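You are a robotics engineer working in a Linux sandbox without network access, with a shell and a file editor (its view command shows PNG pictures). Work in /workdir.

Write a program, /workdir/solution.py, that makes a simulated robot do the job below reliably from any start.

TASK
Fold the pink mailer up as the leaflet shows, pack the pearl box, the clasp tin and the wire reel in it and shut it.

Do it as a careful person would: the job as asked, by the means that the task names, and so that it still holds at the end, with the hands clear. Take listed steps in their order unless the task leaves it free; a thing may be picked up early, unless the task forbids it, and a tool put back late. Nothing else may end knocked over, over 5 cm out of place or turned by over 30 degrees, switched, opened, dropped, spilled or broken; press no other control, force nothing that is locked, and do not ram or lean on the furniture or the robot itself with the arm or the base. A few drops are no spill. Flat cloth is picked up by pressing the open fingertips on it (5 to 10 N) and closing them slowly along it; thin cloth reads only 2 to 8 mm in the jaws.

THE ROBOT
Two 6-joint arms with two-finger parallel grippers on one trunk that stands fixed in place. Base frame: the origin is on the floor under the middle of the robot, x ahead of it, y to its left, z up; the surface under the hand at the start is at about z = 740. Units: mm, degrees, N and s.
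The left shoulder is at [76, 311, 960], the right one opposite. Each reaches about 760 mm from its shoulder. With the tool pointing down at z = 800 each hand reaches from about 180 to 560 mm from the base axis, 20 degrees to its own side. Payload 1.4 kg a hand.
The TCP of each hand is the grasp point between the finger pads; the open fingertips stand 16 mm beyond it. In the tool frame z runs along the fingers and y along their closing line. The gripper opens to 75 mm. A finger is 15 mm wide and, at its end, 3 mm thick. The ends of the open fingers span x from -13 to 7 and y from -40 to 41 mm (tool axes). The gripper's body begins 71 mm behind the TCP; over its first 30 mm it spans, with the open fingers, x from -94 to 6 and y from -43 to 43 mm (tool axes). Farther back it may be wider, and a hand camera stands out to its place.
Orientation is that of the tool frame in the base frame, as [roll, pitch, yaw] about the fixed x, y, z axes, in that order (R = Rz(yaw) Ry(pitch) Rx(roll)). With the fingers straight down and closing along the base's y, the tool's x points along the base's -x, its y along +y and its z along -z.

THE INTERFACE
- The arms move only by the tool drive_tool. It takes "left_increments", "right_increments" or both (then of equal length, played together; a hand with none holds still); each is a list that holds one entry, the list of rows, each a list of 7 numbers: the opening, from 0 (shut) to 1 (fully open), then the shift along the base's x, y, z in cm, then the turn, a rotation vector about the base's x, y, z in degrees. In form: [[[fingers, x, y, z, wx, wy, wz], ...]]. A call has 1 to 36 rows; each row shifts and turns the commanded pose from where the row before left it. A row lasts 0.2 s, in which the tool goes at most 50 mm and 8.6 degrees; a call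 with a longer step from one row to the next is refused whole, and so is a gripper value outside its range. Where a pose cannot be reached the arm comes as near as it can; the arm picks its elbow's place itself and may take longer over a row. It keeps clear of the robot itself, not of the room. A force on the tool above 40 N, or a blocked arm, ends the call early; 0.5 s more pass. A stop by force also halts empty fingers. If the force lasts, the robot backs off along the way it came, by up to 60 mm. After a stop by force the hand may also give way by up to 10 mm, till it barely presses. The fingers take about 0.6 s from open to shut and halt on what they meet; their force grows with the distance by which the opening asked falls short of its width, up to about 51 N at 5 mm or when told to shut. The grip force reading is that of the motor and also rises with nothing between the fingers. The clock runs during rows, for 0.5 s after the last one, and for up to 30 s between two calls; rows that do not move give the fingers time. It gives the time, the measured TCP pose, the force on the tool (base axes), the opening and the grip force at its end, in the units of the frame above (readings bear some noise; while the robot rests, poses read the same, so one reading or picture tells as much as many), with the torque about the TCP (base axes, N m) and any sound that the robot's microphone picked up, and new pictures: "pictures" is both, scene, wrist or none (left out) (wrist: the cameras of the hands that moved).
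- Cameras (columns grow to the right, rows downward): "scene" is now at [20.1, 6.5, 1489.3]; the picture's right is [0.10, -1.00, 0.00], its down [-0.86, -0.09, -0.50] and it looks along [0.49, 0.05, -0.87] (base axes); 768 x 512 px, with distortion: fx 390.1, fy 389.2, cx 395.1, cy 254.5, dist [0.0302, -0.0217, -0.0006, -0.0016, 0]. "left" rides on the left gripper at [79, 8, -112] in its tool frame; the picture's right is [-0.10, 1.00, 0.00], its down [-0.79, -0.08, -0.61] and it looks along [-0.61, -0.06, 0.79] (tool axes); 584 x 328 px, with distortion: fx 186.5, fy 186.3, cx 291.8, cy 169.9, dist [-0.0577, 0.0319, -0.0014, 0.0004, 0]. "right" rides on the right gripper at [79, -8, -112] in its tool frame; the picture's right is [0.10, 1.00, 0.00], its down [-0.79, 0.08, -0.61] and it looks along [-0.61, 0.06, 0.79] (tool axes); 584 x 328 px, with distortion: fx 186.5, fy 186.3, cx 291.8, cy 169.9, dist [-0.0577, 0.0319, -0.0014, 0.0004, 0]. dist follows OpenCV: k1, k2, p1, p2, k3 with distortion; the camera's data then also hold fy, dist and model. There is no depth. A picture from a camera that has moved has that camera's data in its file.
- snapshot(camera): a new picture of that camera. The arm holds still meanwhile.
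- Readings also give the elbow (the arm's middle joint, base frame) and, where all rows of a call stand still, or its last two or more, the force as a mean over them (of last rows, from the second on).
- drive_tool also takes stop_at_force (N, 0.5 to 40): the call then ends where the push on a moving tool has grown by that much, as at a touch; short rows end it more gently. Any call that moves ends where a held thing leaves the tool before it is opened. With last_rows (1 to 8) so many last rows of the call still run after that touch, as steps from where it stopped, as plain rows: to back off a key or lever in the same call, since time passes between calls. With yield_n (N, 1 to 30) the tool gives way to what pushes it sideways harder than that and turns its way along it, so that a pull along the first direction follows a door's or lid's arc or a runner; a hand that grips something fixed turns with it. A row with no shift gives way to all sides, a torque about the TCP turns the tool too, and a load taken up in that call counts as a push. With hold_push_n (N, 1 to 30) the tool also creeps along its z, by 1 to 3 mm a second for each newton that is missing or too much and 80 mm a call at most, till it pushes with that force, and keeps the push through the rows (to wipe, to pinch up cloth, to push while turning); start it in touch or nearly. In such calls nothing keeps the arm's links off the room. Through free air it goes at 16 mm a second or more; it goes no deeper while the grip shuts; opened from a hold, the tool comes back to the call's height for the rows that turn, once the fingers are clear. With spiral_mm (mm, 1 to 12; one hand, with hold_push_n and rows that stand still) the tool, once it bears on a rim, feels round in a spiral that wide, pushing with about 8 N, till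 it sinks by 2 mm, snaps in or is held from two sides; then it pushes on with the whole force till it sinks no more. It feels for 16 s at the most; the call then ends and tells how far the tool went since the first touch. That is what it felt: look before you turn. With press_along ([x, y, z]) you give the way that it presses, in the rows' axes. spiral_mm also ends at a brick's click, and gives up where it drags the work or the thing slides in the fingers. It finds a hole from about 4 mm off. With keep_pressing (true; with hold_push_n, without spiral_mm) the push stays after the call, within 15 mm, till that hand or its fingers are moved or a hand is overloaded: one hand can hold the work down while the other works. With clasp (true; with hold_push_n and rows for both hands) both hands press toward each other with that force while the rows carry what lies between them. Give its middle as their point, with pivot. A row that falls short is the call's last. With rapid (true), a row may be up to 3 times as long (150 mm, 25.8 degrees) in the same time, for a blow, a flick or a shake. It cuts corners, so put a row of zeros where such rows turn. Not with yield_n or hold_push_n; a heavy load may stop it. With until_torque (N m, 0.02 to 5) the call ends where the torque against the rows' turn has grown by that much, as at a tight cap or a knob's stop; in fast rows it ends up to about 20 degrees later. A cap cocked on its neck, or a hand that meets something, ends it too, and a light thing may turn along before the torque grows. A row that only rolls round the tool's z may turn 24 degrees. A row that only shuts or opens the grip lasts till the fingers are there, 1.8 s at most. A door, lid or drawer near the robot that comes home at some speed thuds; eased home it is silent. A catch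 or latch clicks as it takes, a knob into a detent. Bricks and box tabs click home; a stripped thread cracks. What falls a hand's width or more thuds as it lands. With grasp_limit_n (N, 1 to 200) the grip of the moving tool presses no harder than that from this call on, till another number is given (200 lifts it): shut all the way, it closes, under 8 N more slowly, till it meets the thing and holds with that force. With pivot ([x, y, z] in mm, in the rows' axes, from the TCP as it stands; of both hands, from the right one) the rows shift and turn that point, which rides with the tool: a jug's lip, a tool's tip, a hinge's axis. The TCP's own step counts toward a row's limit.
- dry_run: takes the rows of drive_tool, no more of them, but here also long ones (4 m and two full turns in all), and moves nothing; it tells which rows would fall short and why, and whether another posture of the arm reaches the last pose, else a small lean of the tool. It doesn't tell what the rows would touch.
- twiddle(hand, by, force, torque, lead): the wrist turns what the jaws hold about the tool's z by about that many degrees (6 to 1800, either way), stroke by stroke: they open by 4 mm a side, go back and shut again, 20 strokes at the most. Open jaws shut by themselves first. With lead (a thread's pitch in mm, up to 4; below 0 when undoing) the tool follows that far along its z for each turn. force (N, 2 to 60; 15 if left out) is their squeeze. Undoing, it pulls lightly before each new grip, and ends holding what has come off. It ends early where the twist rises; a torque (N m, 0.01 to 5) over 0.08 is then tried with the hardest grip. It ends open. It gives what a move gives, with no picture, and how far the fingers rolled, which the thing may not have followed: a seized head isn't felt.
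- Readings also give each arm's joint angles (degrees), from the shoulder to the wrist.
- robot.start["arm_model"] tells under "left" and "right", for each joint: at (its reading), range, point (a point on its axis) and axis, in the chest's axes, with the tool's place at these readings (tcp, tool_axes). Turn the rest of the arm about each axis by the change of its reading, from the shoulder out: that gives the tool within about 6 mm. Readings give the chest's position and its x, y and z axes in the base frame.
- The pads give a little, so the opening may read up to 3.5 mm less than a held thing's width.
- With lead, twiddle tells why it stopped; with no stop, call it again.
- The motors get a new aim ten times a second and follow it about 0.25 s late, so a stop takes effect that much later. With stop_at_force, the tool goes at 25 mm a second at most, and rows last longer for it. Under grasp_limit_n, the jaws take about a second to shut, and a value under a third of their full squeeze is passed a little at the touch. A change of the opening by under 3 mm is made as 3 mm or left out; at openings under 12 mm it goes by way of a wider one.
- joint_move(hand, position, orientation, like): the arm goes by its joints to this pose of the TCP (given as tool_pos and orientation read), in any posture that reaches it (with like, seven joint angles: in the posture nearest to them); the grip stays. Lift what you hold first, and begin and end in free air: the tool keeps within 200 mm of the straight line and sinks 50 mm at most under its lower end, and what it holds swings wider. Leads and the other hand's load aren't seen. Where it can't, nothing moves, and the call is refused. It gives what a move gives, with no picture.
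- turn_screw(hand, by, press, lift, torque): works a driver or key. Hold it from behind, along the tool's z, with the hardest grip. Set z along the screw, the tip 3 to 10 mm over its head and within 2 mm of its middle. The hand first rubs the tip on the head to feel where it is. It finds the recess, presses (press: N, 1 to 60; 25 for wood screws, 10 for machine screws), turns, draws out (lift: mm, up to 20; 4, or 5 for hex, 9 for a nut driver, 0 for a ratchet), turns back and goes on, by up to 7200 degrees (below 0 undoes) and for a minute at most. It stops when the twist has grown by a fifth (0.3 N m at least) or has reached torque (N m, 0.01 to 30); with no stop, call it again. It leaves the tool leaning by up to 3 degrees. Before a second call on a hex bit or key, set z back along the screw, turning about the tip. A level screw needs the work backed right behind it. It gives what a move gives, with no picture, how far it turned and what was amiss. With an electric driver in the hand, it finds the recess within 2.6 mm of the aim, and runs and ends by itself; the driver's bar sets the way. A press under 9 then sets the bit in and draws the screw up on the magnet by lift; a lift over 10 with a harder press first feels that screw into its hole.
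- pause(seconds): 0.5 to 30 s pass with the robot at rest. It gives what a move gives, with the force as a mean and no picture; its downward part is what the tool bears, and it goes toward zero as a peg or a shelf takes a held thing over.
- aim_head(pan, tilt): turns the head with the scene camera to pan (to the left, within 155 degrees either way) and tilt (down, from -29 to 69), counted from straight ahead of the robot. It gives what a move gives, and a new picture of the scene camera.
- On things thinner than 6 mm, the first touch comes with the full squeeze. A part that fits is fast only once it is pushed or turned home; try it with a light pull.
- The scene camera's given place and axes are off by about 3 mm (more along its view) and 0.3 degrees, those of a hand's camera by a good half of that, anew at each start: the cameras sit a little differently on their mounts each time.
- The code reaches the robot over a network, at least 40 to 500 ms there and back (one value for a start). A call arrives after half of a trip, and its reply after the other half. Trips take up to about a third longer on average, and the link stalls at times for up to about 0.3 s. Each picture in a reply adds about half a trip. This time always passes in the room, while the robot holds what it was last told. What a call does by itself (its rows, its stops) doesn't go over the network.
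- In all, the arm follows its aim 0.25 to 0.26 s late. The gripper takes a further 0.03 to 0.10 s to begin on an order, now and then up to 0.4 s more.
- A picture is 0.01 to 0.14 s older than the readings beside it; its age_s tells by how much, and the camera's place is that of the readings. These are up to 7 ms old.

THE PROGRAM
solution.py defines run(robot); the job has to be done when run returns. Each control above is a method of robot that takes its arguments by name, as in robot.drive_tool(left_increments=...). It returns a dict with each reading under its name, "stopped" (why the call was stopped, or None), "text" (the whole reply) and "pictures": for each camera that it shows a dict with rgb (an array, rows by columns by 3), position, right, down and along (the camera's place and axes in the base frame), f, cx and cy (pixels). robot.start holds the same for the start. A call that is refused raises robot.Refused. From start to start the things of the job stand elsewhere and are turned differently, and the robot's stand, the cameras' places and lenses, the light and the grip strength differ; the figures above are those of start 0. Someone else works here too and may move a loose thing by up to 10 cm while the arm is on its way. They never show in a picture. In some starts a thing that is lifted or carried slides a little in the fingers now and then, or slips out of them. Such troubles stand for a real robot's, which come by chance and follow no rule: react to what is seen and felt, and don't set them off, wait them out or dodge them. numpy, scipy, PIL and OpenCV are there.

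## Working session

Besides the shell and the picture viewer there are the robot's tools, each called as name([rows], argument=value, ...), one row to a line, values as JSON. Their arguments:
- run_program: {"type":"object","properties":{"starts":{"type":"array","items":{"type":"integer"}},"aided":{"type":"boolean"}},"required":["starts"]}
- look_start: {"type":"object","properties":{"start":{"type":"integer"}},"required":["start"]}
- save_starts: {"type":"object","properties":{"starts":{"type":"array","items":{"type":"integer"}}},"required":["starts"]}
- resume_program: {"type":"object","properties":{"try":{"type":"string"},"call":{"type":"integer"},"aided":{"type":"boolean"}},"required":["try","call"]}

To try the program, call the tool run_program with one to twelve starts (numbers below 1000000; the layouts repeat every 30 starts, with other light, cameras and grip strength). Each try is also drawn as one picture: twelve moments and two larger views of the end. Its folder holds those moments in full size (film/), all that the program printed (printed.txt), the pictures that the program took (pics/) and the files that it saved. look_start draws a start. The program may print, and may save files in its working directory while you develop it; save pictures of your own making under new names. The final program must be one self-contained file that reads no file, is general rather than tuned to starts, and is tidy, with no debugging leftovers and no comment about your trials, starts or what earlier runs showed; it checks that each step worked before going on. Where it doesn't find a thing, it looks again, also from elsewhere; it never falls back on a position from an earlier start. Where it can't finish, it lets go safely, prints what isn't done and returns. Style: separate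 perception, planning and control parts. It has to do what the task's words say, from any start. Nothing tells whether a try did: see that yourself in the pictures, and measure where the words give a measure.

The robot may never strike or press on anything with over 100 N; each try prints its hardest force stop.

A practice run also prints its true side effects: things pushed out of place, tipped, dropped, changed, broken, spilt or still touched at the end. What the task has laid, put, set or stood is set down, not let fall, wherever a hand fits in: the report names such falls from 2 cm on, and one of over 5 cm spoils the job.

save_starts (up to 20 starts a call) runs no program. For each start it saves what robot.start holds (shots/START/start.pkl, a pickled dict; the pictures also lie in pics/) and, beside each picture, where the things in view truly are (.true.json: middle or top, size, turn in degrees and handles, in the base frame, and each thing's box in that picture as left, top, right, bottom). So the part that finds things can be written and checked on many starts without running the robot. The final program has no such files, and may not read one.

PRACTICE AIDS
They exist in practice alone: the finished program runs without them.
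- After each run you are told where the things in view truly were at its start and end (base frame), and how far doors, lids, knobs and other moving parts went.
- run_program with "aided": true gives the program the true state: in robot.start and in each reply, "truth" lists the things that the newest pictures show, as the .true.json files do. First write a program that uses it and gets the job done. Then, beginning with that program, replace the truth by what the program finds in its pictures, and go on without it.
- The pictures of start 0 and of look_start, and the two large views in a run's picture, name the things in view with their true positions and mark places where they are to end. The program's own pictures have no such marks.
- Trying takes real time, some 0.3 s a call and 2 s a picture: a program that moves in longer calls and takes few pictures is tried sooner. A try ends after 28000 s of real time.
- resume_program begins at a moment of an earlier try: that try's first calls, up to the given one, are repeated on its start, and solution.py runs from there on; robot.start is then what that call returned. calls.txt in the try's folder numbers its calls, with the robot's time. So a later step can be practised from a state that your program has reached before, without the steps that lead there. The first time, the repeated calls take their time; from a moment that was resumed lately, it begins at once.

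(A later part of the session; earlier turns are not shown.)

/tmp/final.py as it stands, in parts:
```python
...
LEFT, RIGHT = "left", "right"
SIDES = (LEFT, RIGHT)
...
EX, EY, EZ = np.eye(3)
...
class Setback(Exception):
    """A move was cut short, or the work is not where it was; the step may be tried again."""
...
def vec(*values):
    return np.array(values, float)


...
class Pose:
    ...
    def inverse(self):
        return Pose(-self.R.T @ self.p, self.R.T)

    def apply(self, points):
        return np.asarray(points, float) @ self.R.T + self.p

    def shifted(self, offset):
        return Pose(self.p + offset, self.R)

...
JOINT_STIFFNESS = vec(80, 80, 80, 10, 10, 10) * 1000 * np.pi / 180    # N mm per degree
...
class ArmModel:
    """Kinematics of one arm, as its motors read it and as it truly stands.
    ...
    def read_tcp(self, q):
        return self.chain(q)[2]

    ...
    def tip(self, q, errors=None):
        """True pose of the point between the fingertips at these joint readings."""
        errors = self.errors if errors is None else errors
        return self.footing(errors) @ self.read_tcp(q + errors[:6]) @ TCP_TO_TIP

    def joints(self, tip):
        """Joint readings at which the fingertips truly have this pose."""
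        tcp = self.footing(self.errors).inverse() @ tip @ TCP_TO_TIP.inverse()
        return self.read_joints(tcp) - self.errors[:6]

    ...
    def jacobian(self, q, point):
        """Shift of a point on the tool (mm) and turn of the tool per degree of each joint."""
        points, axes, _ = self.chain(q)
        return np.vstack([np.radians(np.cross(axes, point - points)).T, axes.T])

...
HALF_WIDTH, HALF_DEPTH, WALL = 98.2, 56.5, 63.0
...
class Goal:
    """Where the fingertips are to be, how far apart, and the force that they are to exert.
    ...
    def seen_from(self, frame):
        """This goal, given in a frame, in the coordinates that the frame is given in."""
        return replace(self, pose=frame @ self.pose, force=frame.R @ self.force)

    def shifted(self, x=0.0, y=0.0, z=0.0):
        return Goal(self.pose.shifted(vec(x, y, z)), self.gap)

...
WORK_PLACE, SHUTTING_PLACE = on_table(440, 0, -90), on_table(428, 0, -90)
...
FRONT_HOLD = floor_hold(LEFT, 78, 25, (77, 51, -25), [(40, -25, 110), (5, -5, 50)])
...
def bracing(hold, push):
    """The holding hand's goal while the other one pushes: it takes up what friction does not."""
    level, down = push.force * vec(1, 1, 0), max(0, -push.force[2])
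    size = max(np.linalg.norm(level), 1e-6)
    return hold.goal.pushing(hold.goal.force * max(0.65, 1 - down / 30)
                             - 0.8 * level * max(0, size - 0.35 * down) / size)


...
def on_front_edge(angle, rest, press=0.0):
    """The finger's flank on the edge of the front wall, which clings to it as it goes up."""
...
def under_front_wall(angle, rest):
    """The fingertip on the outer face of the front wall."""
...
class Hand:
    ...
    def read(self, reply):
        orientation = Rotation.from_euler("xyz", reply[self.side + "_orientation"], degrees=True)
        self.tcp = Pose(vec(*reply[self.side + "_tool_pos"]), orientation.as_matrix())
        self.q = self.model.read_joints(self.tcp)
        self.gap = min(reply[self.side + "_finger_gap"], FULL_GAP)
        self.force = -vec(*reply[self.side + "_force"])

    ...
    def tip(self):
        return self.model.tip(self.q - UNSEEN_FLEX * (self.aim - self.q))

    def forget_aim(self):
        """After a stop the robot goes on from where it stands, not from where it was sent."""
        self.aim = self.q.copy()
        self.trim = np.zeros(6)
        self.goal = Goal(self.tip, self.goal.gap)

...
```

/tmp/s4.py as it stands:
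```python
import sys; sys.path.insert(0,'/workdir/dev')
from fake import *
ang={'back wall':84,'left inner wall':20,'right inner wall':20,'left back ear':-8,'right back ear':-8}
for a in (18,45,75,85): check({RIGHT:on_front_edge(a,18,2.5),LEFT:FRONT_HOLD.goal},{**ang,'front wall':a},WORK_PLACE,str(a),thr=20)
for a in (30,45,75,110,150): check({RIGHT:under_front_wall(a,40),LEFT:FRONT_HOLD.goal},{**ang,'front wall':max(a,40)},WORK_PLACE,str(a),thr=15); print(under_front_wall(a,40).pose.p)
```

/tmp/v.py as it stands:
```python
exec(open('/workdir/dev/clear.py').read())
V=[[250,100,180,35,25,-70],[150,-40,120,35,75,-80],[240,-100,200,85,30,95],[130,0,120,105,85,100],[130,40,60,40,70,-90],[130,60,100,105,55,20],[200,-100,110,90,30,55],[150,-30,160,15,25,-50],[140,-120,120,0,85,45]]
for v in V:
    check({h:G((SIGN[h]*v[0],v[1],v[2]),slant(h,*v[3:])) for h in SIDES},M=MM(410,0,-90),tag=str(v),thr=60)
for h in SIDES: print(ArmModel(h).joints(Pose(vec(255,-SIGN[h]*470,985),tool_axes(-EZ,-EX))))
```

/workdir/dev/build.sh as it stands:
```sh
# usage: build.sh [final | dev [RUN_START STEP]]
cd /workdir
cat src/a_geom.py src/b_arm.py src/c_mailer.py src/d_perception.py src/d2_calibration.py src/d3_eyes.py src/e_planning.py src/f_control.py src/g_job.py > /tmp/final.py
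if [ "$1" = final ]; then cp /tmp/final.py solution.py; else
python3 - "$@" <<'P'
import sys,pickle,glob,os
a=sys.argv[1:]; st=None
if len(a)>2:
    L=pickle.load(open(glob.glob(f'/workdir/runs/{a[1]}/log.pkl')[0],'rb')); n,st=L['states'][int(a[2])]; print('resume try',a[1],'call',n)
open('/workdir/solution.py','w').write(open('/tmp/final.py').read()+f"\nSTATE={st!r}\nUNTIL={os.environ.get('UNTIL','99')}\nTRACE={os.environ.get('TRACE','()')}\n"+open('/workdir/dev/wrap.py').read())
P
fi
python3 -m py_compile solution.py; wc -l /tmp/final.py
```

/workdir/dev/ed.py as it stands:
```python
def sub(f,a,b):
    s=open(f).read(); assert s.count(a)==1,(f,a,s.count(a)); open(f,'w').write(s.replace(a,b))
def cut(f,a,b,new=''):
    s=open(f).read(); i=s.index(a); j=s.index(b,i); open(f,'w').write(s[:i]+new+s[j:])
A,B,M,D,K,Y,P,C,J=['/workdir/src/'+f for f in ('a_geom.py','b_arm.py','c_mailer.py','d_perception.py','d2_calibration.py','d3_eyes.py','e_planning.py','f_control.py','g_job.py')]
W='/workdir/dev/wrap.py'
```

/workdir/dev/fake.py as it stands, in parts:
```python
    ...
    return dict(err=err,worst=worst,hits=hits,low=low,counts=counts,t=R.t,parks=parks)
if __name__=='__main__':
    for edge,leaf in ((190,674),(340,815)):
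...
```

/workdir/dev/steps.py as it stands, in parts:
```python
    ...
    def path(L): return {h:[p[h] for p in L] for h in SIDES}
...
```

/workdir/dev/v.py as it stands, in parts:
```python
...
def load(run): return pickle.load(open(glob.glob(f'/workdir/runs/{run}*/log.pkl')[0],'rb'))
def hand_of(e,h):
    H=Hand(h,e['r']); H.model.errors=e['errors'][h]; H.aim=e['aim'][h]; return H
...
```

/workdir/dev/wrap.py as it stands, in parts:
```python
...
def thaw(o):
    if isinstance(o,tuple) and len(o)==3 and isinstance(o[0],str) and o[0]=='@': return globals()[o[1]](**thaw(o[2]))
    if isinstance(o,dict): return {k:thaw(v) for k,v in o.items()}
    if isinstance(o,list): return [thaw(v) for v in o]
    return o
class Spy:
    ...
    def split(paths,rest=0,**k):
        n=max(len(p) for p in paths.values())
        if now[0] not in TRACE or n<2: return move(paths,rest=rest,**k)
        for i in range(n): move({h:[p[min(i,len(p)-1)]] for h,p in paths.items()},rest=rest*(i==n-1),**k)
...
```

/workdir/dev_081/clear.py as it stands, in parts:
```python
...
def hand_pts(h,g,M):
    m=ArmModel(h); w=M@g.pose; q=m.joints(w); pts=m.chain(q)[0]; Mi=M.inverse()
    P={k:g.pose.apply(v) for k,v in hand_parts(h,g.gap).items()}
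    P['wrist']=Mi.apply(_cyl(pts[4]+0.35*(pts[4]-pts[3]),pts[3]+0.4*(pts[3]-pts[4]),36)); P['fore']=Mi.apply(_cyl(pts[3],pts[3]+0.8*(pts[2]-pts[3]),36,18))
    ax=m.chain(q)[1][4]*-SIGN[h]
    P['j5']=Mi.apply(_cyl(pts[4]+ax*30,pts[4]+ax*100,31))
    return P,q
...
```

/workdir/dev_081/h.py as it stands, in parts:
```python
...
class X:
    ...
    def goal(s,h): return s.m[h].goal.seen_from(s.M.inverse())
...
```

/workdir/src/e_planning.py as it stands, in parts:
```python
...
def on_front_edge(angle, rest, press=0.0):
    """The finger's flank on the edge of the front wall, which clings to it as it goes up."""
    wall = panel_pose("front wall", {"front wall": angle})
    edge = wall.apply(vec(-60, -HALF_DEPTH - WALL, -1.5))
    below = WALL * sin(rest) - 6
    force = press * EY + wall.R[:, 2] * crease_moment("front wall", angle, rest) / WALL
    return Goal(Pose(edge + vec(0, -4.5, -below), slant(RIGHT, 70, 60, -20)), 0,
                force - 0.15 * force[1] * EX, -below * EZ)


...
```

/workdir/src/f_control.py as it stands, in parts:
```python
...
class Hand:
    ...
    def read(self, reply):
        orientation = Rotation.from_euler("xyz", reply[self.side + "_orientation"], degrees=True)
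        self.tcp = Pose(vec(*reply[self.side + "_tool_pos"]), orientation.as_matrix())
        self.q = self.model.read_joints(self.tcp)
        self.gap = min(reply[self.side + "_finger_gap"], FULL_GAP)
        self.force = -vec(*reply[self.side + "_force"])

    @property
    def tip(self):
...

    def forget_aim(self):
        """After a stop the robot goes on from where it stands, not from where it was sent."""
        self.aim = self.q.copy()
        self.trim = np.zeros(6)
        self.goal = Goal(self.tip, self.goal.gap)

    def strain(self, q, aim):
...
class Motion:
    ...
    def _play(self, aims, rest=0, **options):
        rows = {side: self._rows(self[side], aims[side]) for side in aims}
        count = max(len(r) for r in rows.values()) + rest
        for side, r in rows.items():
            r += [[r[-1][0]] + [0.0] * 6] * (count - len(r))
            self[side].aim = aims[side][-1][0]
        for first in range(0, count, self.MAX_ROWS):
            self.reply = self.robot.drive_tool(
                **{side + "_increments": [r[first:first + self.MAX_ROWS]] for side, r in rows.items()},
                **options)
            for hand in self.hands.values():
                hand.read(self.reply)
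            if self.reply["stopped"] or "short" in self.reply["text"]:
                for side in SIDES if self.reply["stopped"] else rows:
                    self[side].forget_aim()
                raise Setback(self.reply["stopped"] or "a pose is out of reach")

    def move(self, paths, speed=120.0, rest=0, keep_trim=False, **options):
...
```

```bash
cd /workdir && sh dev/build.sh final && python3 dev/v.py 091_start8 0 400 lr FW,BW; grep -n "front" dev/steps.py | head -30
```

```text
2139 /tmp/final.py
234 hold_down l[-117 -2 110] e[1 -2 -3] F[0 1 -1] g0 r[204 -51 192] e[2 -3 2] F[0 0 0] g0 => [443, 0] -90 t0 BW85 FW17 => [443, 0] -90 t0 BW85 FW17
237 hold_down l[-82 19 51] e[1 -1 -2] F[0 2 -1] g0 r[204 -51 192] e[2 -3 2] F[-1 -2 0] g0 => [443, 0] -90 t0 BW85 FW17
239 hold_down l[-79 26 7] e[-1 1 -2] F[1 0 0] g0 r[204 -51 192] e[2 -3 2] F[0 -1 0] g0 => [443, 0] -90 t0 BW85 FW17
241 hold_down l[-79 25 7] e[-1 0 -2] F[0 2 -1] g0 r[204 -51 192] e[2 -3 2] F[0 -2 0] g0 => [443, 0] -90 t0 BW85 FW17
243 hold_down l[-78 25 7] e[0 0 -2] F[-2 0 0] g0 r[204 -51 192] e[2 -3 2] F[0 0 0] g0 => [443, 0] -90 t0 BW85 FW17
245 hold_down l[-78 24 9] e[0 -1 0] F[0 -2 2] g0 r[204 -51 192] e[2 -3 2] F[-1 -2 1] g0 => [443, 0] -90 t0 BW85 FW17
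247 hold_down l[-78 25 9] e[0 0 7] F[0 0 0] g0 r[204 -51 192] e[2 -3 2] F[0 -1 0] g0 => [443, 0] -90 t0 BW85 FW17
249 hold_down l[-78 22 6] e[0 -3 3] F[1 0 -14] g0 r[204 -51 192] e[2 -3 2] F[-1 0 -2] g0 => [443, 0] -90 t0 BW85 FW17
251 lift_fron l[-78 22 6] e[0 -3 3] F[0 -1 -13] g0 r[-59 -133 79] e[1 1 3] F[-3 0 1] g0 => [443, 0] -90 t0 BW85 FW17
253 lift_fron l[-78 22 6] e[0 -3 3] F[1 0 -14] g0 r[-58 -135 9] e[2 -1 3] F[-1 -1 -2] g0 => [443, 0] -90 t0 BW85 FW17
255 lift_fron l[-78 22 6] e[0 -3 3] F[-1 -2 -14] g0 r[-59 -135 5] e[1 -1 -1] F[-1 1 0] g0 => [443, 0] -90 t0 BW85 FW17
257 lift_fron l[-78 22 6] e[0 -3 3] F[1 -2 -13] g0 r[-61 -134 6] e[-1 0 0] F[-2 0 -2] g0 => [443, 0] -90 t0 BW85 FW17
259 lift_fron l[-78 22 6] e[0 -3 3] F[3 2 -17] g0 r[-64 -113 15] e[-4 7 9] F[-1 4 0] g0 => [443, 0] -90 t0 BW85 FW17
261 lift_fron l[-78 22 6] e[0 -3 3] F[2 1 -14] g0 r[-63 -110 23] e[-3 6 8] F[1 2 2] g0 => [443, 0] -90 t0 BW85 FW25
263 lift_fron l[-78 22 6] e[0 -3 3] F[4 -1 -16] g0 r[-63 -106 30] e[-3 4 7] F[-3 4 1] g0 => [443, 0] -90 t0 BW85 FW33
265 lift_fron l[-78 22 6] e[0 -3 3] F[1 -1 -14] g0 r[-63 -102 36] e[-3 2 5] F[-1 4 2] g0 => [443, 0] -90 t0 BW85 FW39
267 lift_fron l[-78 22 6] e[0 -3 3] F[2 -1 -14] g0 r[-62 -99 40] e[-2 -2 4] F[-1 6 1] g0 => [443, 0] -90 t0 BW85 FW45
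269 lift_fron l[-78 22 6] e[0 -3 3] F[2 -2 -13] g0 r[-62 -99 40] e[-2 -11 -1] F[-1 4 1] g0
270 fold_fron l[-79 18 2] e[0 0 0] F[3 -1 -14] g0 r[-63 -96 42] e[0 0 0] F[-1 6 0] g0 => [443, 0] -90 t0 BW85 FW45
272 fold_fron l[-78 18 3] e[1 0 0] F[2 -3 -12] g0 r[-59 -72 89] e[-8 29 21] F[1 0 1] g0 => [444, 0] -89 t0 BW84 FW22
274 fold_fron l[-78 18 3] e[1 0 0] F[3 -2 -13] g0 r[-41 -76 158] e[-14 34 22] F[0 1 2] g0 => [444, 0] -89 t0 BW84 FW22
276 fold_fron l[-78 18 3] e[1 0 0] F[4 -1 -14] g0 r[192 -10 212] e[-10 37 22] F[1 -1 0] g0 => [444, 0] -89 t0 BW84 FW22
278 fold_fron l[-78 18 3] e[1 0 0] F[3 -1 -14] g0 r[203 -50 191] e[1 -2 1] F[0 -2 0] g0 => [444, -1] -89 t0 BW84 FW22
280 fold_fron l[-78 18 3] e[0 0 0] F[3 -4 -13] g0 r[203 -50 191] e[1 -2 1] F[0 0 0] g0 => [444, -1] -89 t0 BW84 FW22
282 fold_fron l[-78 18 3] e[0 0 0] F[2 -1 -12] g0 r[203 -50 191] e[1 -2 1] F[0 0 0] g0 => [444, -1] -89 t0 BW84 FW22
284 fold_fron l[-80 15 2] e[-2 -10 -7] F[2 -1 -9] g0 r[203 -50 191] e[1 -2 1] F[0 -1 -1] g0 => [442, 0] -89 t0 BW84 FW22
286 fold_fron l[-105 -49 4] e[-22 -69 -49] F[0 -4 2] g0 r[203 -50 191] e[1 -2 1] F[0 0 0] g0 => [423, 8] -85 t0 BW80 FW22
288 fold_fron l[-144 -77 59] e[-26 -77 -54] F[0 -2 1] g0 r[203 -50 191] e[1 -3 1] F[0 0 0] g0 => [423, 8] -85 t0 BW80 FW22
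290 fold_fron l[-221 -121 139] e[-23 -73 -51] F[-1 2 1] g0 r[203 -50 191] e[1 -3 1] F[0 -1 0] g0 => [423, 8] -85 t0 BW80 FW22
292 fold_fron l[-198 -47 193] e[-1 0 3] F[0 -1 0] g0 r[203 -50 191] e[1 -3 1] F[1 1 -1] g0 => [423, 8] -85 t0 BW80 FW22 => [423, 8] -85 t0 BW80 FW22
152:def front_goal(a,rest=15,X0=28,r=50,S=(75,64,-20),E=(50,32,-75)):
153:    W='front wall'; P=Mailer(None).folded({W:a}).placements()[W]; M=wall_moment(a,rest)
160:def front_wall(x,top=152,trace=True):
161:    h=RIGHT; press_on(x,LEFT,holder(LEFT,-78,25,77,51,-25),[(-40,-25,110),(-5,-5,50)]); fg=lambda a,**k: front_goal(a,X0=-28,**k)
182:EAR={'back':((88,36,60),(12,42,10)),'front':((35,42,-15),(88,46,5))}
183:def ears(x,h,top=152,trace=True,ends=('back','front')):
204:    R=slant(h,*(O or {'back':(84,36,0),'front':(35,48,-10)}[end])); X,r={'back':(112,125),'front':(70,45)}[end]
208:    for end in ('back','front'):
237:TRAY={'back wall':88,'front wall':88,**{f'{h} {n}':v for h in SIDES for n,v in (('back ear',90),('front ear',90),('outer wall',90),('wall top',81),('inner wall',98))}}
254:def front_grip(h,X=38,z=40,el=55,gap=0,back=0,press=0):
256:def leave_front(x,h):
257:    x.move(**{h:[front_grip(h),front_grip(h,gap=36)]},rest=2); x.move(**{h:front_grip(h,gap=36,back=70)}); x.held=None
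263:def take_front(x,h,press=9,to=None):
264:    x.travel(**{h:front_grip(h,gap=36,back=70)}); x.move(**{h:front_grip(h,gap=36)}); x.m.settle(h)
266:    if to is not None: x.M=to; x.move(**{h:front_grip(h)},speed=60); x.m.settle(h)
267:    g=front_grip(h,press=press); x.move(**{h:g},keep_trim=True); x.held=(h,g,[]); x.see(); x.show('front',h)
334:    front=P['tuck'].apply(vec(X0,229+r,-1.5)); rear=P['lid'].apply(vec(X0,229-c,-1.5)); d=rear-front
337:    return Goal(Pose(front+y*gap/2+EZ*lift-R[:,2]*2,R),gap,-EZ*down)
```

```bash
cd /workdir && python3 - <<'E'
import pickle,glob
seen=set()
for f in sorted(glob.glob('runs/08[2-9]*/log.pkl')+glob.glob('runs/09*/log.pkl')):
    L=pickle.load(open(f,'rb'))
    for e in L['log']:
        t=e['r']['text']
        if 'short' in t or e['r'].get('stopped'):
            odd=[x for x in t.split('\n') if not x.startswith(('left_','right_','chest','head','time_s','left joints','right joints','stops so far'))]
            print(f[5:16],e['n'],e['where'],odd, [k for k in e['r'] if not k.startswith(('left_','right_'))] if len(seen)==0 else ''); seen.add(1)
E
sed -n 150,182p dev/steps.py
```

```text
    x.move(**{h:[Goal(P,g.gap),Goal(P.shifted(EZ*8),g.gap)]+[Goal(g.pose.shifted(w),g.gap) for w in way[::-1]]},speed=100)
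def wall_moment(a,rest): return 4.94*max(0,a-max(rest,0.6*(a-12)))+25*max(0,a-137)
def front_goal(a,rest=15,X0=28,r=50,S=(75,64,-20),E=(50,32,-75)):
    W='front wall'; P=Mailer(None).folded({W:a}).placements()[W]; M=wall_moment(a,rest)
    R=slant(RIGHT,*(vec(*S)+(vec(*E)-S)*np.clip((a-45)/105,0,1)))
    if a<65:
        p=P.apply(vec(X0,-119.5,-1.5))+R[:,2]*14-EY*5.5; p[2]=max(p[2],7); F=EY*M/(63*sin(a)); c=(0,0,-14)
    else:
        p=P.apply(vec(X0,-56.5-r,-5)); F=P.R[:,2]*M/r; c=(0,0,0)
    return G(p,R,0,F-EX*0.25*F[1],c)
def front_wall(x,top=152,trace=True):
    h=RIGHT; press_on(x,LEFT,holder(LEFT,-78,25,77,51,-25),[(-40,-25,110),(-5,-5,50)]); fg=lambda a,**k: front_goal(a,X0=-28,**k)
    g=fg(15); s=Goal(g.pose.shifted(-EY*16))
    x.travel(right=Goal(s.pose.shifted(EZ*70))); x.move(right=s); x.m.settle(h,tolerance=2)
    for seq in ((20,30,45),(60,75,90),(105,120,135),(143,top)):
        push(x,[fg(a) for a in seq],speed=60)
        if trace: x.see(); x.show(f'{seq[-1]}',h)
    x.m.settle(h); x.spy.pause(seconds=6); x.see(); x.show('held',h,LEFT)
    g=fg(80,rest=90)
    push(x,[fg(a,rest=88) for a in (135,120,105,90)]+[Goal(g.pose.shifted(-EY*15)),Goal(g.pose.shifted(vec(40,-25,60)))],speed=80); x.see(); x.show('off',h)
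    park(x,RIGHT); let_go(x)
def push(x,goals,share=0.8,**kw):
    h,g,_=x.held
    def brace(p):
        side=p.force*vec(1,1,0); down=max(0,-p.force[2]); n=np.linalg.norm(side)
        return replace(g,force=g.force*max(0.65,1-down/30)-share*side*max(0,n-0.35*down)/max(n,1e-6))
    x.move(**{OTHER[h]:goals,h:[brace(p) for p in goals]},**kw)
def ear_step(h,end,b,rest=0,wall=86,extra=0,E=None):
    a,c=np.array(E or EAR[end]); T=(0,45,90,120,152)
    g=ear_goal(h,end,b,slant(h,*(a+(c-a)*np.clip(b/152,0,1))),rest,r=43,z=np.interp(b,T,(10,15,24,17,10)),wall=wall,extra=extra)
    if not rest: g.force=g.force+EZ*np.interp(b,T,(0,0.4,0,-1.2,-1.8))
    return g
EAR={'back':((88,36,60),(12,42,10)),'front':((35,42,-15),(88,46,5))}Traceback (most recent call last):
  File "<stdin>", line 5, in <module>
TypeError: list indices must be integers or slices, not str
```

```bash
cd /workdir && python3 - <<'E'
import pickle,glob
seen=set()
for f in sorted(glob.glob('runs/08[2-9]*/log.pkl')+glob.glob('runs/09*/log.pkl')):
    L=pickle.load(open(f,'rb'))
    if not isinstance(L,dict): continue
    for e in L['log']:
        t=e['r']['text']
        if 'short' in t or e['r'].get('stopped'):
            odd=[x for x in t.split('\n') if not x.startswith(('left_','right_','chest','head','time_s','left joints','right joints','stops so far'))]
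            print(f[5:16],e['n'],e['where'],odd, [k for k in e['r'] if not k.startswith(('left_','right_'))] if len(seen)==0 else ''); seen.add(1)
E
grep -rh "other arm" runs/*/printed.txt | cut -c1-200 | sort | uniq -c | sort -rn | head
```

```text
086_start0/ 260 tip_front_wall ['stopped in row 2 (right hand): the arm was blocked (hand on something outside); the commanded pose is now the measured one'] ['stopped', 'text', 'time_s', "right joints allow a turn about the tool's z of", 'chest position', 'chest axes', 'head pan, tilt', 'stops so far', 'stopped in row 2 (right hand)', 'truth', 'pictures']
086_start0/ 314 turn_ears_in ['left hand out of reach, approached as far as the arm can: row 1 (row 1: joint 4 at its end (1 is at the shoulder); short by 10.0 mm and 2.0 degrees)'] 
086_start0/ 316 fold_ears ['left hand out of reach, approached as far as the arm can: row 5 (row 5: joint 4 at its end (1 is at the shoulder); short by 23.0 mm and 3.0 degrees)'] 
086_start0/ 333 turn_ears_in ['left hand out of reach, approached as far as the arm can: row 1 (row 1: joint 4 at its end (1 is at the shoulder); short by 23.0 mm and 4.0 degrees)'] 
086_start15 301 tip_front_wall ['stopped in row 2 (right hand): the arm was blocked (hand on something outside); the commanded pose is now the measured one'] 
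086_start8/ 246 tip_front_wall ['stopped in row 20 (right hand): the force on the tool passed its limit at 40 N (the readings are from after the stop); the commanded pose is now the measured one'] 
086_start8/ 315 turn_ears_in ['right hand out of reach, approached as far as the arm can: row 3 (row 3: joint 4 at its end (1 is at the shoulder); short by 6.0 mm and 2.0 degrees)'] 
086_start8/ 335 turn_ears_in ['right hand out of reach, approached as far as the arm can: row 1 (row 1: joint 4 at its end (1 is at the shoulder); short by 7.0 mm and 1.0 degrees)'] 
086_start8/ 353 turn_ears_in ['right hand out of reach, approached as far as the arm can: row 1 (row 1: joint 4 at its end (1 is at the shoulder); short by 7.0 mm and 1.0 degrees)'] 
086_start8/ 355 fold_ears ['right hand out of reach, approached as far as the arm can: row 1 (row 1: joint 4 at its end (1 is at the shoulder); short by 9.0 mm and 0.0 degrees)'] 
087_start3/ 216 tip_front_wall ['stopped in row 7 (right hand): the force on the tool passed its limit at 40 N (the readings are from after the stop); the commanded pose is now the measured one'] 
087_start3/ 237 tip_front_wall ['stopped in row 2 (right hand): the force on the tool passed its limit at 43 N (the readings are from after the stop); the commanded pose is now the measured one'] 
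087_start3/ 276 tip_front_wall ['stopped in row 2 (right hand): the force on the tool passed its limit at 43 N (the readings are from after the stop); the commanded pose is now the measured one'] 
088_start3/ 248 tip_front_wall ['stopped in row 2 (left hand): the arm was blocked (hand on something outside); the commanded pose is now the measured one'] 
090_start8/ 269 lift_front_wall ['stopped in row 1 (left hand): the arm was blocked (hand on something outside); the commanded pose is now the measured one'] 
091_start8/ 269 lift_front_wall ['right hand out of reach, approached as far as the arm can: row 1 (row 1: the arm would meet the other arm; short by 12.0 mm and 0.0 degrees)'] 
      1  ! 269 lift_front_wall right hand out of reach, approached as far as the arm can: row 1 (row 1: the arm would meet the other arm; sho
      1    ! 480 right hand out of reach, approached as far as the arm can: row 1 (row 1: the arm would meet the other arm; short by 4.0 mm and 1.0 degrees)
      1    ! 478 right hand out of reach, approached as far as the arm can: row 1 (row 1: the arm would meet the other arm; short by 4.0 mm and 1.0 degrees)
      1    ! 476 right hand out of reach, approached as far as the arm can: row 1 (row 1: the arm would meet the other arm; short by 4.0 mm and 1.0 degrees)
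      1    ! 472 left hand out of reach, approached as far as the arm can: row 1 (row 1: the arm would meet the other arm; short by 22.0 mm and 7.0 degrees) | right hand out of reach, approached as far as the
      1    ! 471 left hand out of reach, approached as far as the arm can: row 2 (row 2: the arm would meet the other arm; short by 3.0 mm and 1.0 degrees)
      1    ! 470 left hand out of reach, approached as far as the arm can: row 12 (row 12: the arm would meet the other arm; short by 4.0 mm and 1.0 degrees)
      1    ! 41 left hand out of reach, approached as far as the arm can: row 1 (row 1: the arm would meet the other arm; short by 10.0 mm and 3.0 degrees) | stops so far: 1, the hardest at 40 N
      1    ! 40 left hand out of reach, approached as far as the arm can: row 1 (row 1: the arm would meet the other arm; short by 13.0 mm and 2.0 degrees) | stops so far: 1, the hardest at 40 N
      1    ! 390 right hand out of reach, approached as far as the arm can: row 1 (row 1: the arm would meet the other arm; short by 34.0 mm and 6.0 degrees)
```

```bash
cd /workdir && cat > /tmp/a1.py <<'E'
import sys; sys.path.insert(0,'/workdir/dev')
from v import *
L=load('091_start8')['log']
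for e in L:
    if e['call']=='drive_tool' and 249<=e['n']<=272:
        F=thaw(e['frame']); o=str(e['n'])
        for h in SIDES:
            H=hand_of(e,h); m=H.model; J=m.jacobian(H.q,H.tcp.p); T=-1000*vec(*e['r'][h+'_wrist_torque'])
            est=H.q+(np.degrees(J[:3].T@H.force)+J[3:].T@T)/JOINT_STIFFNESS
            o+=f" {h[0]} true{F.R.T@(m.read_tcp(H.aim).p-H.tcp.p)} est{F.R.T@(m.read_tcp(est).p-H.tcp.p)}"
        print(o)
E
python3 /tmp/a1.py
```

```text
249 l true[-27. -56. -50.] est[-28. -58. -50.] r true[-2.  3. -1.] est[-0. -4. -4.]
251 l true[-27. -56. -50.] est[-34. -59. -50.] r true[-3. -1. -4.] est[-19.   6.  15.]
253 l true[-27. -56. -50.] est[-31. -57. -50.] r true[-1. -0. -6.] est[ 3. -7. -6.]
255 l true[-27. -56. -50.] est[-39. -73. -55.] r true[-2.  1. -5.] est[-4.  5.  4.]
257 l true[-27. -56. -50.] est[-31. -65. -50.] r true[-1.  1. -4.] est[-5. -3. -0.]
259 l true[-25. -63. -50.] est[-26. -54. -51.] r true[-3. 12. -1.] est[-9. 23. 14.]
261 l true[-25. -63. -51.] est[-26. -51. -47.] r true[-6. 16.  9.] est[ 1. 14.  8.]
263 l true[-24. -64. -50.] est[-23. -72. -53.] r true[-8. 22. 14.] est[-26.  32.  32.]
265 l true[-23. -65. -49.] est[-29. -65. -51.] r true[-10.  30.  19.] est[-15.  31.  25.]
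267 l true[-23. -65. -49.] est[-26. -63. -49.] r true[-10.  35.  20.] est[-14.  42.  30.]
269 l true[-22. -66. -48.] est[-22. -65. -48.] r true[-9. 46. 24.] est[-13.  32.  24.]
270 l true[ 0. -0. -0.] est[-22. -61. -48.] r true[ 0. -0. -0.] est[-8. 37. 22.]
272 l true[-1. -0. -0.] est[-25. -73. -49.] r true[  8. -27. -19.] est[2. 6. 4.]
```

```bash
cd /workdir && python3 - <<'E'
exec(open('dev/ed.py').read())
sub(C,'''        self.force = -vec(*reply[self.side + "_force"])
''','''        self.force = -vec(*reply[self.side + "_force"])
        self.torque = -1000 * vec(*reply[self.side + "_wrist_torque"])
''')
sub(C,'''    def forget_aim(self):
        """After a stop the robot goes on from where it stands, not from where it was sent."""
        self.aim = self.q.copy()
        self.trim = np.zeros(6)
        self.goal = Goal(self.tip, self.goal.gap)
''','''    def forget_aim(self, loaded=False):
        """After a stop the arm is aimed where it stands; after falling short, where its load shows."""
        slopes = self.model.jacobian(self.q, self.tcp.p)
        wind_up = (np.degrees(slopes[:3].T @ self.force) + slopes[3:].T @ self.torque) / JOINT_STIFFNESS
        self.aim, self.trim = self.q + wind_up * loaded, np.zeros(6)
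        self.goal = Goal(self.tip, self.goal.gap)
''')
sub(C,'''            if self.reply["stopped"] or "short" in self.reply["text"]:
                for side in SIDES if self.reply["stopped"] else rows:
                    self[side].forget_aim()
                raise Setback(self.reply["stopped"] or "a pose is out of reach")
''','''            stopped = self.reply["stopped"]
            halted = [side for side in SIDES if stopped or side + " hand out of reach" in self.reply["text"]]
            for side in halted:
                self[side].forget_aim(loaded=not stopped)
            if halted:
                raise Setback(stopped or "a pose is out of reach")
''')
sub(P,'vec(-60, -HALF_DEPTH - WALL, -1.5)','vec(-32, -HALF_DEPTH - WALL, -1.5)')
sub(P,'force - 0.15 * force[1] * EX, -below * EZ','force - 0.3 * force[1] * EX, -below * EZ')
E
TRACE='(5,)' UNTIL=5 sh dev/build.sh dev 086_start8 5; python3 /tmp/s4.py
```

```text
resume try 086_start8 call 233
2143 /tmp/final.py
18  r q[ 52.  33. 119.  -2.  81. -36.] mg56 wind23 l q[ 22.  40. 110.   5.  59. -73.] mg45 wind89 | r.finger-front wall 6, l.body-left lid wing 12, l.j5-tuck 12, l.j5-left lid wing 18, l.j5-lid 19
45  r q[ 50.  31. 116.   5.  80. -37.] mg59 wind43 l q[ 22.  40. 110.   5.  59. -73.] mg45 wind89 | r.finger-front wall 6, l.body-left lid wing 12, l.j5-tuck 12, l.j5-left lid wing 18, l.j5-lid 19
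75  r q[ 47.  32. 109.  11.  79. -40.] mg66 wind52 l q[ 22.  40. 110.   5.  59. -73.] mg45 wind89 | r.finger-front wall 7, l.body-left lid wing 12, l.j5-tuck 12, body-finger 16, l.j5-left lid wing 18, l.j5-lid 19
85  r q[ 46.  33. 107.  13.  78. -41.] mg68 wind53 l q[ 22.  40. 110.   5.  59. -73.] mg45 wind89 | body-finger 6, r.finger-front wall 6, l.body-left lid wing 12, l.j5-tuck 12, l.j5-left lid wing 18, l.j5-lid 19
30  r q[ 57.  34. 135. -32.  95. -63.] mg40 wind0 l q[ 22.  40. 110.   5.  59. -73.] mg45 wind89 | r.finger-front wall 6, l.body-left lid wing 12, l.j5-tuck 12
[-28. -99.  12.]
45  r q[ 56.  32. 134. -29.  94. -63.] mg41 wind6 l q[ 22.  40. 110.   5.  59. -73.] mg45 wind89 | r.finger-front wall 3, l.body-left lid wing 12, l.j5-tuck 12
[-28. -95.  23.]
75  r q[ 54.  29. 135. -32.  93. -67.] mg40 wind33 l q[ 22.  40. 110.   5.  59. -73.] mg45 wind89 | r.finger-front wall 7, l.body-left lid wing 12, l.j5-tuck 12
[-28. -74.  45.]
110  r q[ 50.  32. 135. -39.  90. -72.] mg40 wind20 l q[ 22.  40. 110.   5.  59. -73.] mg45 wind89 | l.body-left front ear 9, l.body-left lid wing 12, l.j5-tuck 12
[-28. -44.  50.]
150  r q[ 46.  42. 133. -53.  87. -77.] mg35 wind73 l q[ 22.  40. 110.   5.  59. -73.] mg45 wind89 | l.body-left lid wing 12, l.j5-tuck 12, l.finger-front wall 14
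[-28. -16.  31.]
```

resume_program(try="086_start8", call=233, aided=true)

```text
start 8: the program ran to its end; ended at 636 s after 121 calls; force stops 0; side effects: none; picture: runs/092_start8/film.png
truly, at the start (base frame, mm): pink mailer middle [394.0, -21.0, 741.0], turned -88.0 degrees; pearl box middle [666.0, 266.0, 748.0], turned 91.0 degrees; pink mailer inside top [398.0, -21.0, 743.0], turned -88.0 degrees; clasp tin middle [423.0, 296.0, 748.0], turned 148.0 degrees; wire reel middle [491.0, -398.0, 748.0], turned 29.0 degrees; pink mailer right wall top middle [400.0, -186.0, 741.0], turned to 0.0 degrees (shut 90.0, open 0.0); pink mailer right outer wall middle [399.0, -151.0, 741.0], turned to -0.0 degrees (shut 90.0, open 0.0); pink mailer right front ear middle [312.0, -144.0, 741.0], turned to -0.0 degrees (shut 90.0, open 0.0); pink mailer right inner wall middle [402.0, -220.0, 741.0], turned to 0.0 degrees (shut 90.0, open 0.0); pink mailer left front ear middle [303.0, 95.0, 741.0], turned to -0.0 degrees (shut 90.0, open 0.0); pink mailer left outer wall middle [389.0, 109.0, 741.0], turned to -0.0 degrees (shut 90.0, open 0.0); pink mailer left wall top middle [387.0, 144.0, 741.0], turned to 0.0 degrees (shut 90.0, open 0.0); pink mailer right back ear middle [485.0, -138.0, 741.0], turned to 0.0 degrees (shut 90.0, open 0.0); pink mailer left inner wall middle [386.0, 178.0, 741.0], turned to 0.0 degrees (shut 90.0, open 0.0); pink mailer front wall middle [306.0, -25.0, 741.0], turned to 0.0 degrees (shut 90.0, open 0.0); pink mailer left back ear middle [476.0, 102.0, 741.0], turned to 0.0 degrees (shut 90.0, open 0.0)
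truly, at the end (base frame, mm): pink mailer middle [465.0, -7.0, 741.0], turned -79.0 degrees; pink mailer inside top [469.0, -6.0, 743.0], turned -79.0 degrees; clasp tin middle [423.0, 436.0, 748.0], turned 169.0 degrees; wire reel middle [435.0, -467.0, 748.0], turned 33.0 degrees; pink mailer left lid wing middle [518.0, 115.0, 859.0], turned to 0.1 degrees (shut 90.0, open 0.0); pink mailer left inner wall middle [429.0, 188.0, 752.0], turned to 18.2 degrees (shut 90.0, open 0.0); pink mailer right front ear middle [414.0, -138.0, 766.0], turned to 0.0 degrees (shut 90.0, open 0.0); pink mailer left front ear middle [370.0, 98.0, 766.0], turned to -0.2 degrees (shut 90.0, open 0.0); pink mailer left wall top middle [435.0, 156.0, 742.0], turned to 0.4 degrees (shut 90.0, open 0.0); pink mailer right lid wing middle [559.0, -101.0, 858.0], turned to -1.8 degrees (shut 90.0, open 0.0); pink mailer left outer wall middle [442.0, 121.0, 742.0], turned to 0.1 degrees (shut 90.0, open 0.0); pink mailer right inner wall middle [502.0, -201.0, 752.0], turned to 19.3 degrees (shut 90.0, open 0.0); pink mailer left back ear middle [508.0, 123.0, 771.0], turned to -11.1 degrees (shut 90.0, open 0.0); pink mailer right wall top middle [496.0, -169.0, 742.0], turned to 0.1 degrees (shut 90.0, open 0.0); pink mailer right outer wall middle [489.0, -134.0, 741.0], turned to -0.0 degrees (shut 90.0, open 0.0); pink mailer tuck flap middle [551.0, 9.0, 940.0], turned to -1.2 degrees (shut 90.0, open 0.0)
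truly, parts that move: pink mailer right wall top turns from 90 (shut) to 0 (open) degrees: 0 at the start, 0 to 0.1 on the way, 0.1 at the end; pink mailer right outer wall turns from 90 (shut) to 0 (open) degrees: -0 at the start, -0 to -0 on the way, -0 at the end; pink mailer right front ear turns from 90 (shut) to 0 (open) degrees: -0 at the start, -0 to -0 on the way, 0 at the end; pink mailer right inner wall turns from 90 (shut) to 0 (open) degrees: 0 at the start, 0 to 19.4 on the way, 19.3 at the end; pink mailer left front ear turns from 90 (shut) to 0 (open) degrees: -0 at the start, -0.2 to -0 on the way, -0.2 at the end; pink mailer left outer wall turns from 90 (shut) to 0 (open) degrees: -0 at the start, -0 to 0.1 on the way, 0.1 at the end; pink mailer left wall top turns from 90 (shut) to 0 (open) degrees: 0 at the start, 0 to 0.4 on the way, 0.4 at the end; pink mailer right back ear turns from 90 (shut) to 0 (open) degrees: 0 at the start, -8.3 to 0 on the way, -8.3 at the end
 setback 329 tip_front_wall the card does not give way
 redo 354 front wall does not stay up FW 53/53 LFE -1/-0 RFE 1/0 BW 79/81 lid 4/0
FAILED step 5 354 Failure('the front wall does not stay up')
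calls 354 t 634 cpu 6
```

```bash
cd /workdir && python3 dev/v.py 092_start8 255 345 lr FW,BW; cat runs/092_start8/verbose.txt; cat dev/mont.py
```

```text
255 lift_fron l[-76 27 6] e[2 2 3] F[1 -1 -15] g0 r[-32 -132 6] e[0 2 0] F[0 0 0] g0 => [443, 0] -90 t0 BW85 FW17
257 lift_fron l[-75 27 6] e[3 2 3] F[1 -2 -13] g0 r[-36 -113 13] e[-4 7 7] F[0 2 -2] g0 => [443, 0] -90 t0 BW85 FW17
259 lift_fron l[-75 27 6] e[3 2 3] F[2 -1 -14] g0 r[-36 -111 20] e[-4 5 5] F[1 1 1] g0 => [443, 0] -90 t0 BW85 FW24
261 lift_fron l[-75 27 6] e[3 2 3] F[2 -2 -13] g0 r[-36 -106 29] e[-4 5 6] F[-1 3 2] g0 => [443, 0] -90 t0 BW85 FW33
263 lift_fron l[-75 27 6] e[3 2 3] F[2 -1 -13] g0 r[-35 -101 35] e[-3 3 5] F[1 3 0] g0 => [443, 0] -90 t0 BW85 FW40
265 lift_fron l[-75 27 6] e[3 2 3] F[2 -3 -13] g0 r[-35 -97 41] e[-3 0 4] F[0 2 2] g0 => [443, 0] -90 t0 BW85 FW47
267 lift_fron l[-75 27 6] e[3 2 3] F[1 -2 -13] g0 r[-35 -90 46] e[-3 -2 4] F[-3 7 -2] g0 => [443, 0] -90 t0 BW85 FW54
269 lift_fron l[-75 27 6] e[3 2 3] F[2 -4 -12] g0 r[-35 -69 57] e[-3 9 12] F[-1 2 -1] g0 => [443, 0] -90 t0 BW85 FW76
271 lift_fron l[-75 27 6] e[3 2 3] F[2 -3 -13] g0 r[-35 -69 57] e[-3 10 12] F[-3 3 -2] g0
272 lift_fron l[-76 27 6] e[2 2 3] F[1 0 -16] g0 r[-37 -95 44] e[-5 3 9] F[0 0 0] g0 => [443, 0] -90 t0 BW85 FW49
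274 lift_fron l[-76 27 6] e[2 2 3] F[1 0 -17] g0 r[-30 -126 32] e[2 -5 1] F[3 -4 2] g0 => [443, 0] -90 t0 BW85 FW41
276 lift_fron l[-76 27 6] e[2 2 3] F[2 0 -16] g0 r[-10 -124 96] e[2 -1 1] F[0 0 1] g0 => [443, 0] -90 t0 BW85 FW41
278 finish l[-76 27 6] e[2 2 3] F[4 1 -17] g0 r[204 -49 193] e[2 -1 3] F[0 -2 0] g0 => [444, 0] -90 t0 BW85 FW41
280 finish l[-75 27 7] e[1 0 1] F[1 1 0] g0 r[204 -49 193] e[2 -1 3] F[-1 0 0] g0 => [444, -1] -90 t0 BW85 FW41
282 finish l[-76 27 6] e[0 0 1] F[0 0 0] g0 r[204 -49 193] e[1 -1 3] F[0 -1 1] g0 => [444, -1] -90 t0 BW85 FW41
284 finish l[-78 25 7] e[0 0 -2] F[0 -1 0] g0 r[204 -49 193] e[2 -1 3] F[1 0 0] g0 => [444, -1] -90 t0 BW85 FW41
286 finish l[-82 17 49] e[1 -3 -4] F[0 0 3] g0 r[204 -49 193] e[2 -1 3] F[0 -1 0] g0 => [444, -1] -90 t0 BW85 FW41
288 finish l[-116 -2 110] e[2 -2 -3] F[0 -4 0] g0 r[203 -49 193] e[1 -1 3] F[0 0 0] g0 => [444, -1] -90 t0 BW85 FW41
290 finish l[-198 -50 187] e[0 -2 -3] F[-1 0 2] g0 r[204 -49 193] e[2 -1 3] F[1 0 1] g0 => [444, -1] -90 t0 BW85 FW41 => [444, -1] -90 t0 BW85 FW41
295 hold_down l[-118 -1 113] e[0 -1 0] F[0 -2 0] g0 r[203 -51 193] e[2 -1 3] F[0 0 1] g0 => [444, -1] -90 t0 BW85 FW41 => [444, -1] -90 t0 BW85 FW41
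298 hold_down l[-84 17 50] e[-1 -3 -3] F[1 0 -2] g0 r[203 -51 193] e[2 -1 3] F[0 0 0] g0 => [444, -1] -90 t0 BW85 FW41
300 hold_down l[-78 24 8] e[0 -1 -1] F[1 0 -1] g0 r[203 -51 193] e[2 -1 3] F[1 0 1] g0 => [444, -1] -90 t0 BW85 FW41
302 hold_down l[-76 25 6] e[2 0 4] F[3 3 -3] g0 r[203 -51 194] e[2 -1 4] F[1 0 0] g0 => [444, -1] -91 t0 BW84 FW41
304 hold_down l[-76 25 6] e[2 0 3] F[2 1 -18] g0 r[203 -51 194] e[2 -1 4] F[0 0 0] g0 => [444, -1] -91 t0 BW84 FW41
306 tip_front l[-76 25 6] e[2 0 3] F[1 1 -17] g0 r[4 -118 89] e[2 0 2] F[1 0 -1] g0 => [444, -1] -91 t0 BW84 FW41
308 tip_front l[-76 25 6] e[2 0 3] F[1 2 -17] g0 r[3 -118 85] e[1 -1 -2] F[-1 0 -2] g0 => [444, -1] -91 t0 BW84 FW41
310 tip_front l[-76 25 6] e[2 0 3] F[1 1 -17] g0 r[-28 -123 36] e[0 0 -1] F[1 0 0] g0 => [444, -1] -91 t0 BW84 FW41
312 tip_front l[-76 25 6] e[2 0 3] F[2 1 -16] g0 r[-28 -124 10] e[0 -1 -2] F[0 -1 -3] g0 => [444, -1] -91 t0 BW84 FW41
314 tip_front l[-76 25 6] e[2 0 3] F[1 2 -16] g0 r[-28 -99 11] e[0 0 -1] F[0 1 1] g0 => [444, -1] -91 t0 BW84 FW41
316 tip_front l[-76 25 6] e[2 0 3] F[1 0 -15] g0 r[-27 -95 22] e[1 -1 -1] F[2 0 0] g0 => [444, -1] -91 t0 BW84 FW42
318 tip_front l[-76 24 6] e[2 -1 3] F[1 1 -13] g0 r[-28 -84 37] e[0 3 2] F[2 -1 3] g0 => [445, -1] -91 t0 BW84 FW57
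320 tip_front l[-75 24 6] e[3 -1 3] F[2 1 -14] g0 r[-27 -74 42] e[1 0 -3] F[1 2 2] g0 => [445, -2] -90 t0 BW84 FW66
322 tip_front l[-74 25 6] e[4 0 3] F[2 -1 -12] g0 r[-24 -64 45] e[4 -2 -6] F[-2 4 2] g0 => [447, -3] -89 t0 BW84 FW79
324 tip_front l[-74 25 6] e[4 0 3] F[3 -2 -12] g0 r[-25 -51 46] e[3 -2 -5] F[-1 5 -1] g0 => [447, -3] -89 t0 BW84 FW96
326 tip_front l[-74 25 6] e[4 0 3] F[2 -2 -15] g0 r[-30 -47 37] e[-2 -11 -10] F[0 6 -2] g0 => [448, -3] -89 t0 BW84 FW104
328 tip_front l[-74 28 7] e[4 3 4] F[0 -2 -11] g0 r[-17 -47 10] e[11 -22 -31] F[-1 4 -2] g0 => [465, -6] -80 t0 BW82 FW66
330 fold_fron l[-74 28 6] e[4 3 3] F[2 -2 -14] g0 r[-15 -54 4] e[2 -7 -5] F[0 0 -1] g0 => [465, -6] -80 t0 BW82 FW59
332 fold_fron l[-74 28 6] e[4 3 3] F[2 -2 -14] g0 r[-2 -61 26] e[0 -3 -5] F[1 -1 2] g0 => [465, -6] -80 t0 BW82 FW54
334 fold_fron l[-74 28 6] e[4 3 3] F[2 -2 -12] g0 r[30 -81 84] e[1 0 -4] F[1 -1 2] g0 => [465, -6] -79 t0 BW82 FW53
336 fold_fron l[-74 27 6] e[4 2 3] F[2 0 -13] g0 r[201 -51 186] e[0 -1 -4] F[0 0 1] g0 => [465, -6] -79 t0 BW82 FW53
338 fold_fron l[-74 27 6] e[4 2 3] F[0 -1 -13] g0 r[200 -51 193] e[-1 -1 3] F[0 0 1] g0 => [465, -6] -79 t0 BW82 FW53
340 fold_fron l[-73 28 7] e[1 0 1] F[0 -3 2] g0 r[200 -50 193] e[-1 0 3] F[0 0 0] g0 => [465, -7] -79 t0 BW82 FW53
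342 fold_fron l[-72 26 7] e[1 -1 0] F[0 2 -1] g0 r[200 -50 193] e[-1 0 3] F[0 0 -1] g0 => [465, -7] -79 t0 BW82 FW53
344 fold_fron l[-76 23 7] e[2 -2 -2] F[0 -1 1] g0 r[200 -50 193] e[-1 0 3] F[0 0 0] g0 => [465, -7] -79 t0 BW82 FW53
-- 5 folding the front wall up 233 530.5
294 fold_front_wall [440.   1.] -90 d[-4.  2.] -0 t0 FW 42/41 BW 81/85 lid 6/0
 setback 329 tip_front_wall ('the card does not give way',)
354 fold_front_wall [463.  -4.] -79 d[-2.  3.] -0 t0 FW 53/53 LFE -1/-0 RFE 1/0 BW 79/81 lid 4/0
import sys,glob,cv2,numpy as np
# usage: mont.py run pattern-list cols scale [gamma]
run=glob.glob(f'/workdir/runs/{sys.argv[1]}_*')[0]
fs=[]
for pat in sys.argv[2].split(','): fs+=sorted(glob.glob(f'{run}/pics/{pat}.png'))
cols=int(sys.argv[3]); sc=float(sys.argv[4]); ims=[]
for f in fs:
    im=cv2.imread(f)
    if 'scene' in f: im=cv2.resize(im[150:355,210:575],(584,328),interpolation=cv2.INTER_CUBIC)
    im=cv2.resize(im,None,fx=sc,fy=sc,interpolation=cv2.INTER_CUBIC if sc>1 else cv2.INTER_AREA)
    im=(255*(im/255.)**0.75).astype(np.uint8)
    cv2.putText(im,f.split('/')[-1][:-4],(3,14),0,0.5,(0,255,0),1); ims.append(im)
while len(ims)%cols: ims.append(ims[0]*0)
cv2.imwrite('/workdir/pics/t.png',np.vstack([np.hstack(ims[i:i+cols]) for i in range(0,len(ims),cols)]))
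```

```bash
cd /workdir && cat > /tmp/s5.py <<'E'
import sys; sys.path.insert(0,'/workdir/dev')
from fake import *
from scipy.spatial import cKDTree
def cmd(h,g,M=WORK_PLACE):
    m=ArmModel(h); w=g.seen_from(M); q=m.joints(w.pose); d=1.06*m.wind_up(q,w.force,w.pose.apply(w.contact))
    return Goal(M.inverse()@m.tip(q+d),g.gap)
def gap(gs,M=WORK_PLACE):
    H={h:hand_pts(h,g,M)[0] for h,g in gs.items()}; T={k:cKDTree(v) for k,v in H[RIGHT].items()}
    return min((round(T[b].query(P)[0].min()),a,b) for a,P in H[LEFT].items() for b in T)
def both(push,hold):
    gs={RIGHT:push,LEFT:bracing(hold,push)}
    return gap(gs),gap({h:cmd(h,g) for h,g in gs.items()})
if __name__=='__main__':
  for X in (-60,-32):
    print('lift',X,[(a,both(replace(g:=on_front_edge(a,18,2.5),pose=g.pose.shifted(EX*(X+32))),FRONT_HOLD)) for a in (45,56,66,75)])
  for X in (-70,-60,-45,-28):
    print('tip',X,[(a,both(replace(g:=under_front_wall(a,40),pose=g.pose.shifted(EX*(X+28))),FRONT_HOLD)) for a in (60,90,110,130,148)])
E
python3 /tmp/s5.py
```

```text
lift -60 [(45, ((26, 'body', 'body'), (1, 'body', 'finger'))), (56, ((22, 'body', 'body'), (2, 'body', 'finger'))), (66, ((21, 'body', 'body'), (2, 'body', 'tip'))), (75, ((21, 'body', 'body'), (2, 'body', 'tip')))]
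lift -32 [(45, ((33, 'body', 'body'), (14, 'body', 'tip'))), (56, ((33, 'body', 'body'), (14, 'body', 'tip'))), (66, ((34, 'body', 'body'), (16, 'body', 'tip'))), (75, ((26, 'body', 'finger'), (17, 'body', 'tip')))]
tip -70 [(60, ((51, 'body', 'body'), (1, 'body', 'finger'))), (90, ((38, 'body', 'finger'), (1, 'body', 'tip'))), (110, ((29, 'body', 'finger'), (1, 'body', 'finger'))), (130, ((26, 'body', 'body'), (2, 'body', 'finger'))), (148, ((18, 'body', 'body'), (10, 'body', 'body')))]
tip -60 [(60, ((57, 'body', 'body'), (3, 'body', 'finger'))), (90, ((41, 'body', 'finger'), (3, 'body', 'tip'))), (110, ((32, 'body', 'finger'), (1, 'body', 'tip'))), (130, ((29, 'finger', 'tip'), (7, 'body', 'finger'))), (148, ((24, 'body', 'body'), (15, 'body', 'body')))]
tip -45 [(60, ((66, 'body', 'body'), (13, 'body', 'finger'))), (90, ((46, 'body', 'finger'), (15, 'body', 'tip'))), (110, ((38, 'body', 'finger'), (14, 'body', 'tip'))), (130, ((35, 'body', 'finger'), (22, 'body', 'finger'))), (148, ((32, 'finger', 'tip'), (25, 'body', 'body')))]
tip -28 [(60, ((77, 'body', 'body'), (30, 'body', 'finger'))), (90, ((53, 'body', 'finger'), (29, 'body', 'tip'))), (110, ((44, 'body', 'finger'), (30, 'body', 'tip'))), (130, ((42, 'body', 'finger'), (38, 'body', 'finger'))), (148, ((45, 'body', 'finger'), (39, 'body', 'body')))]
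```

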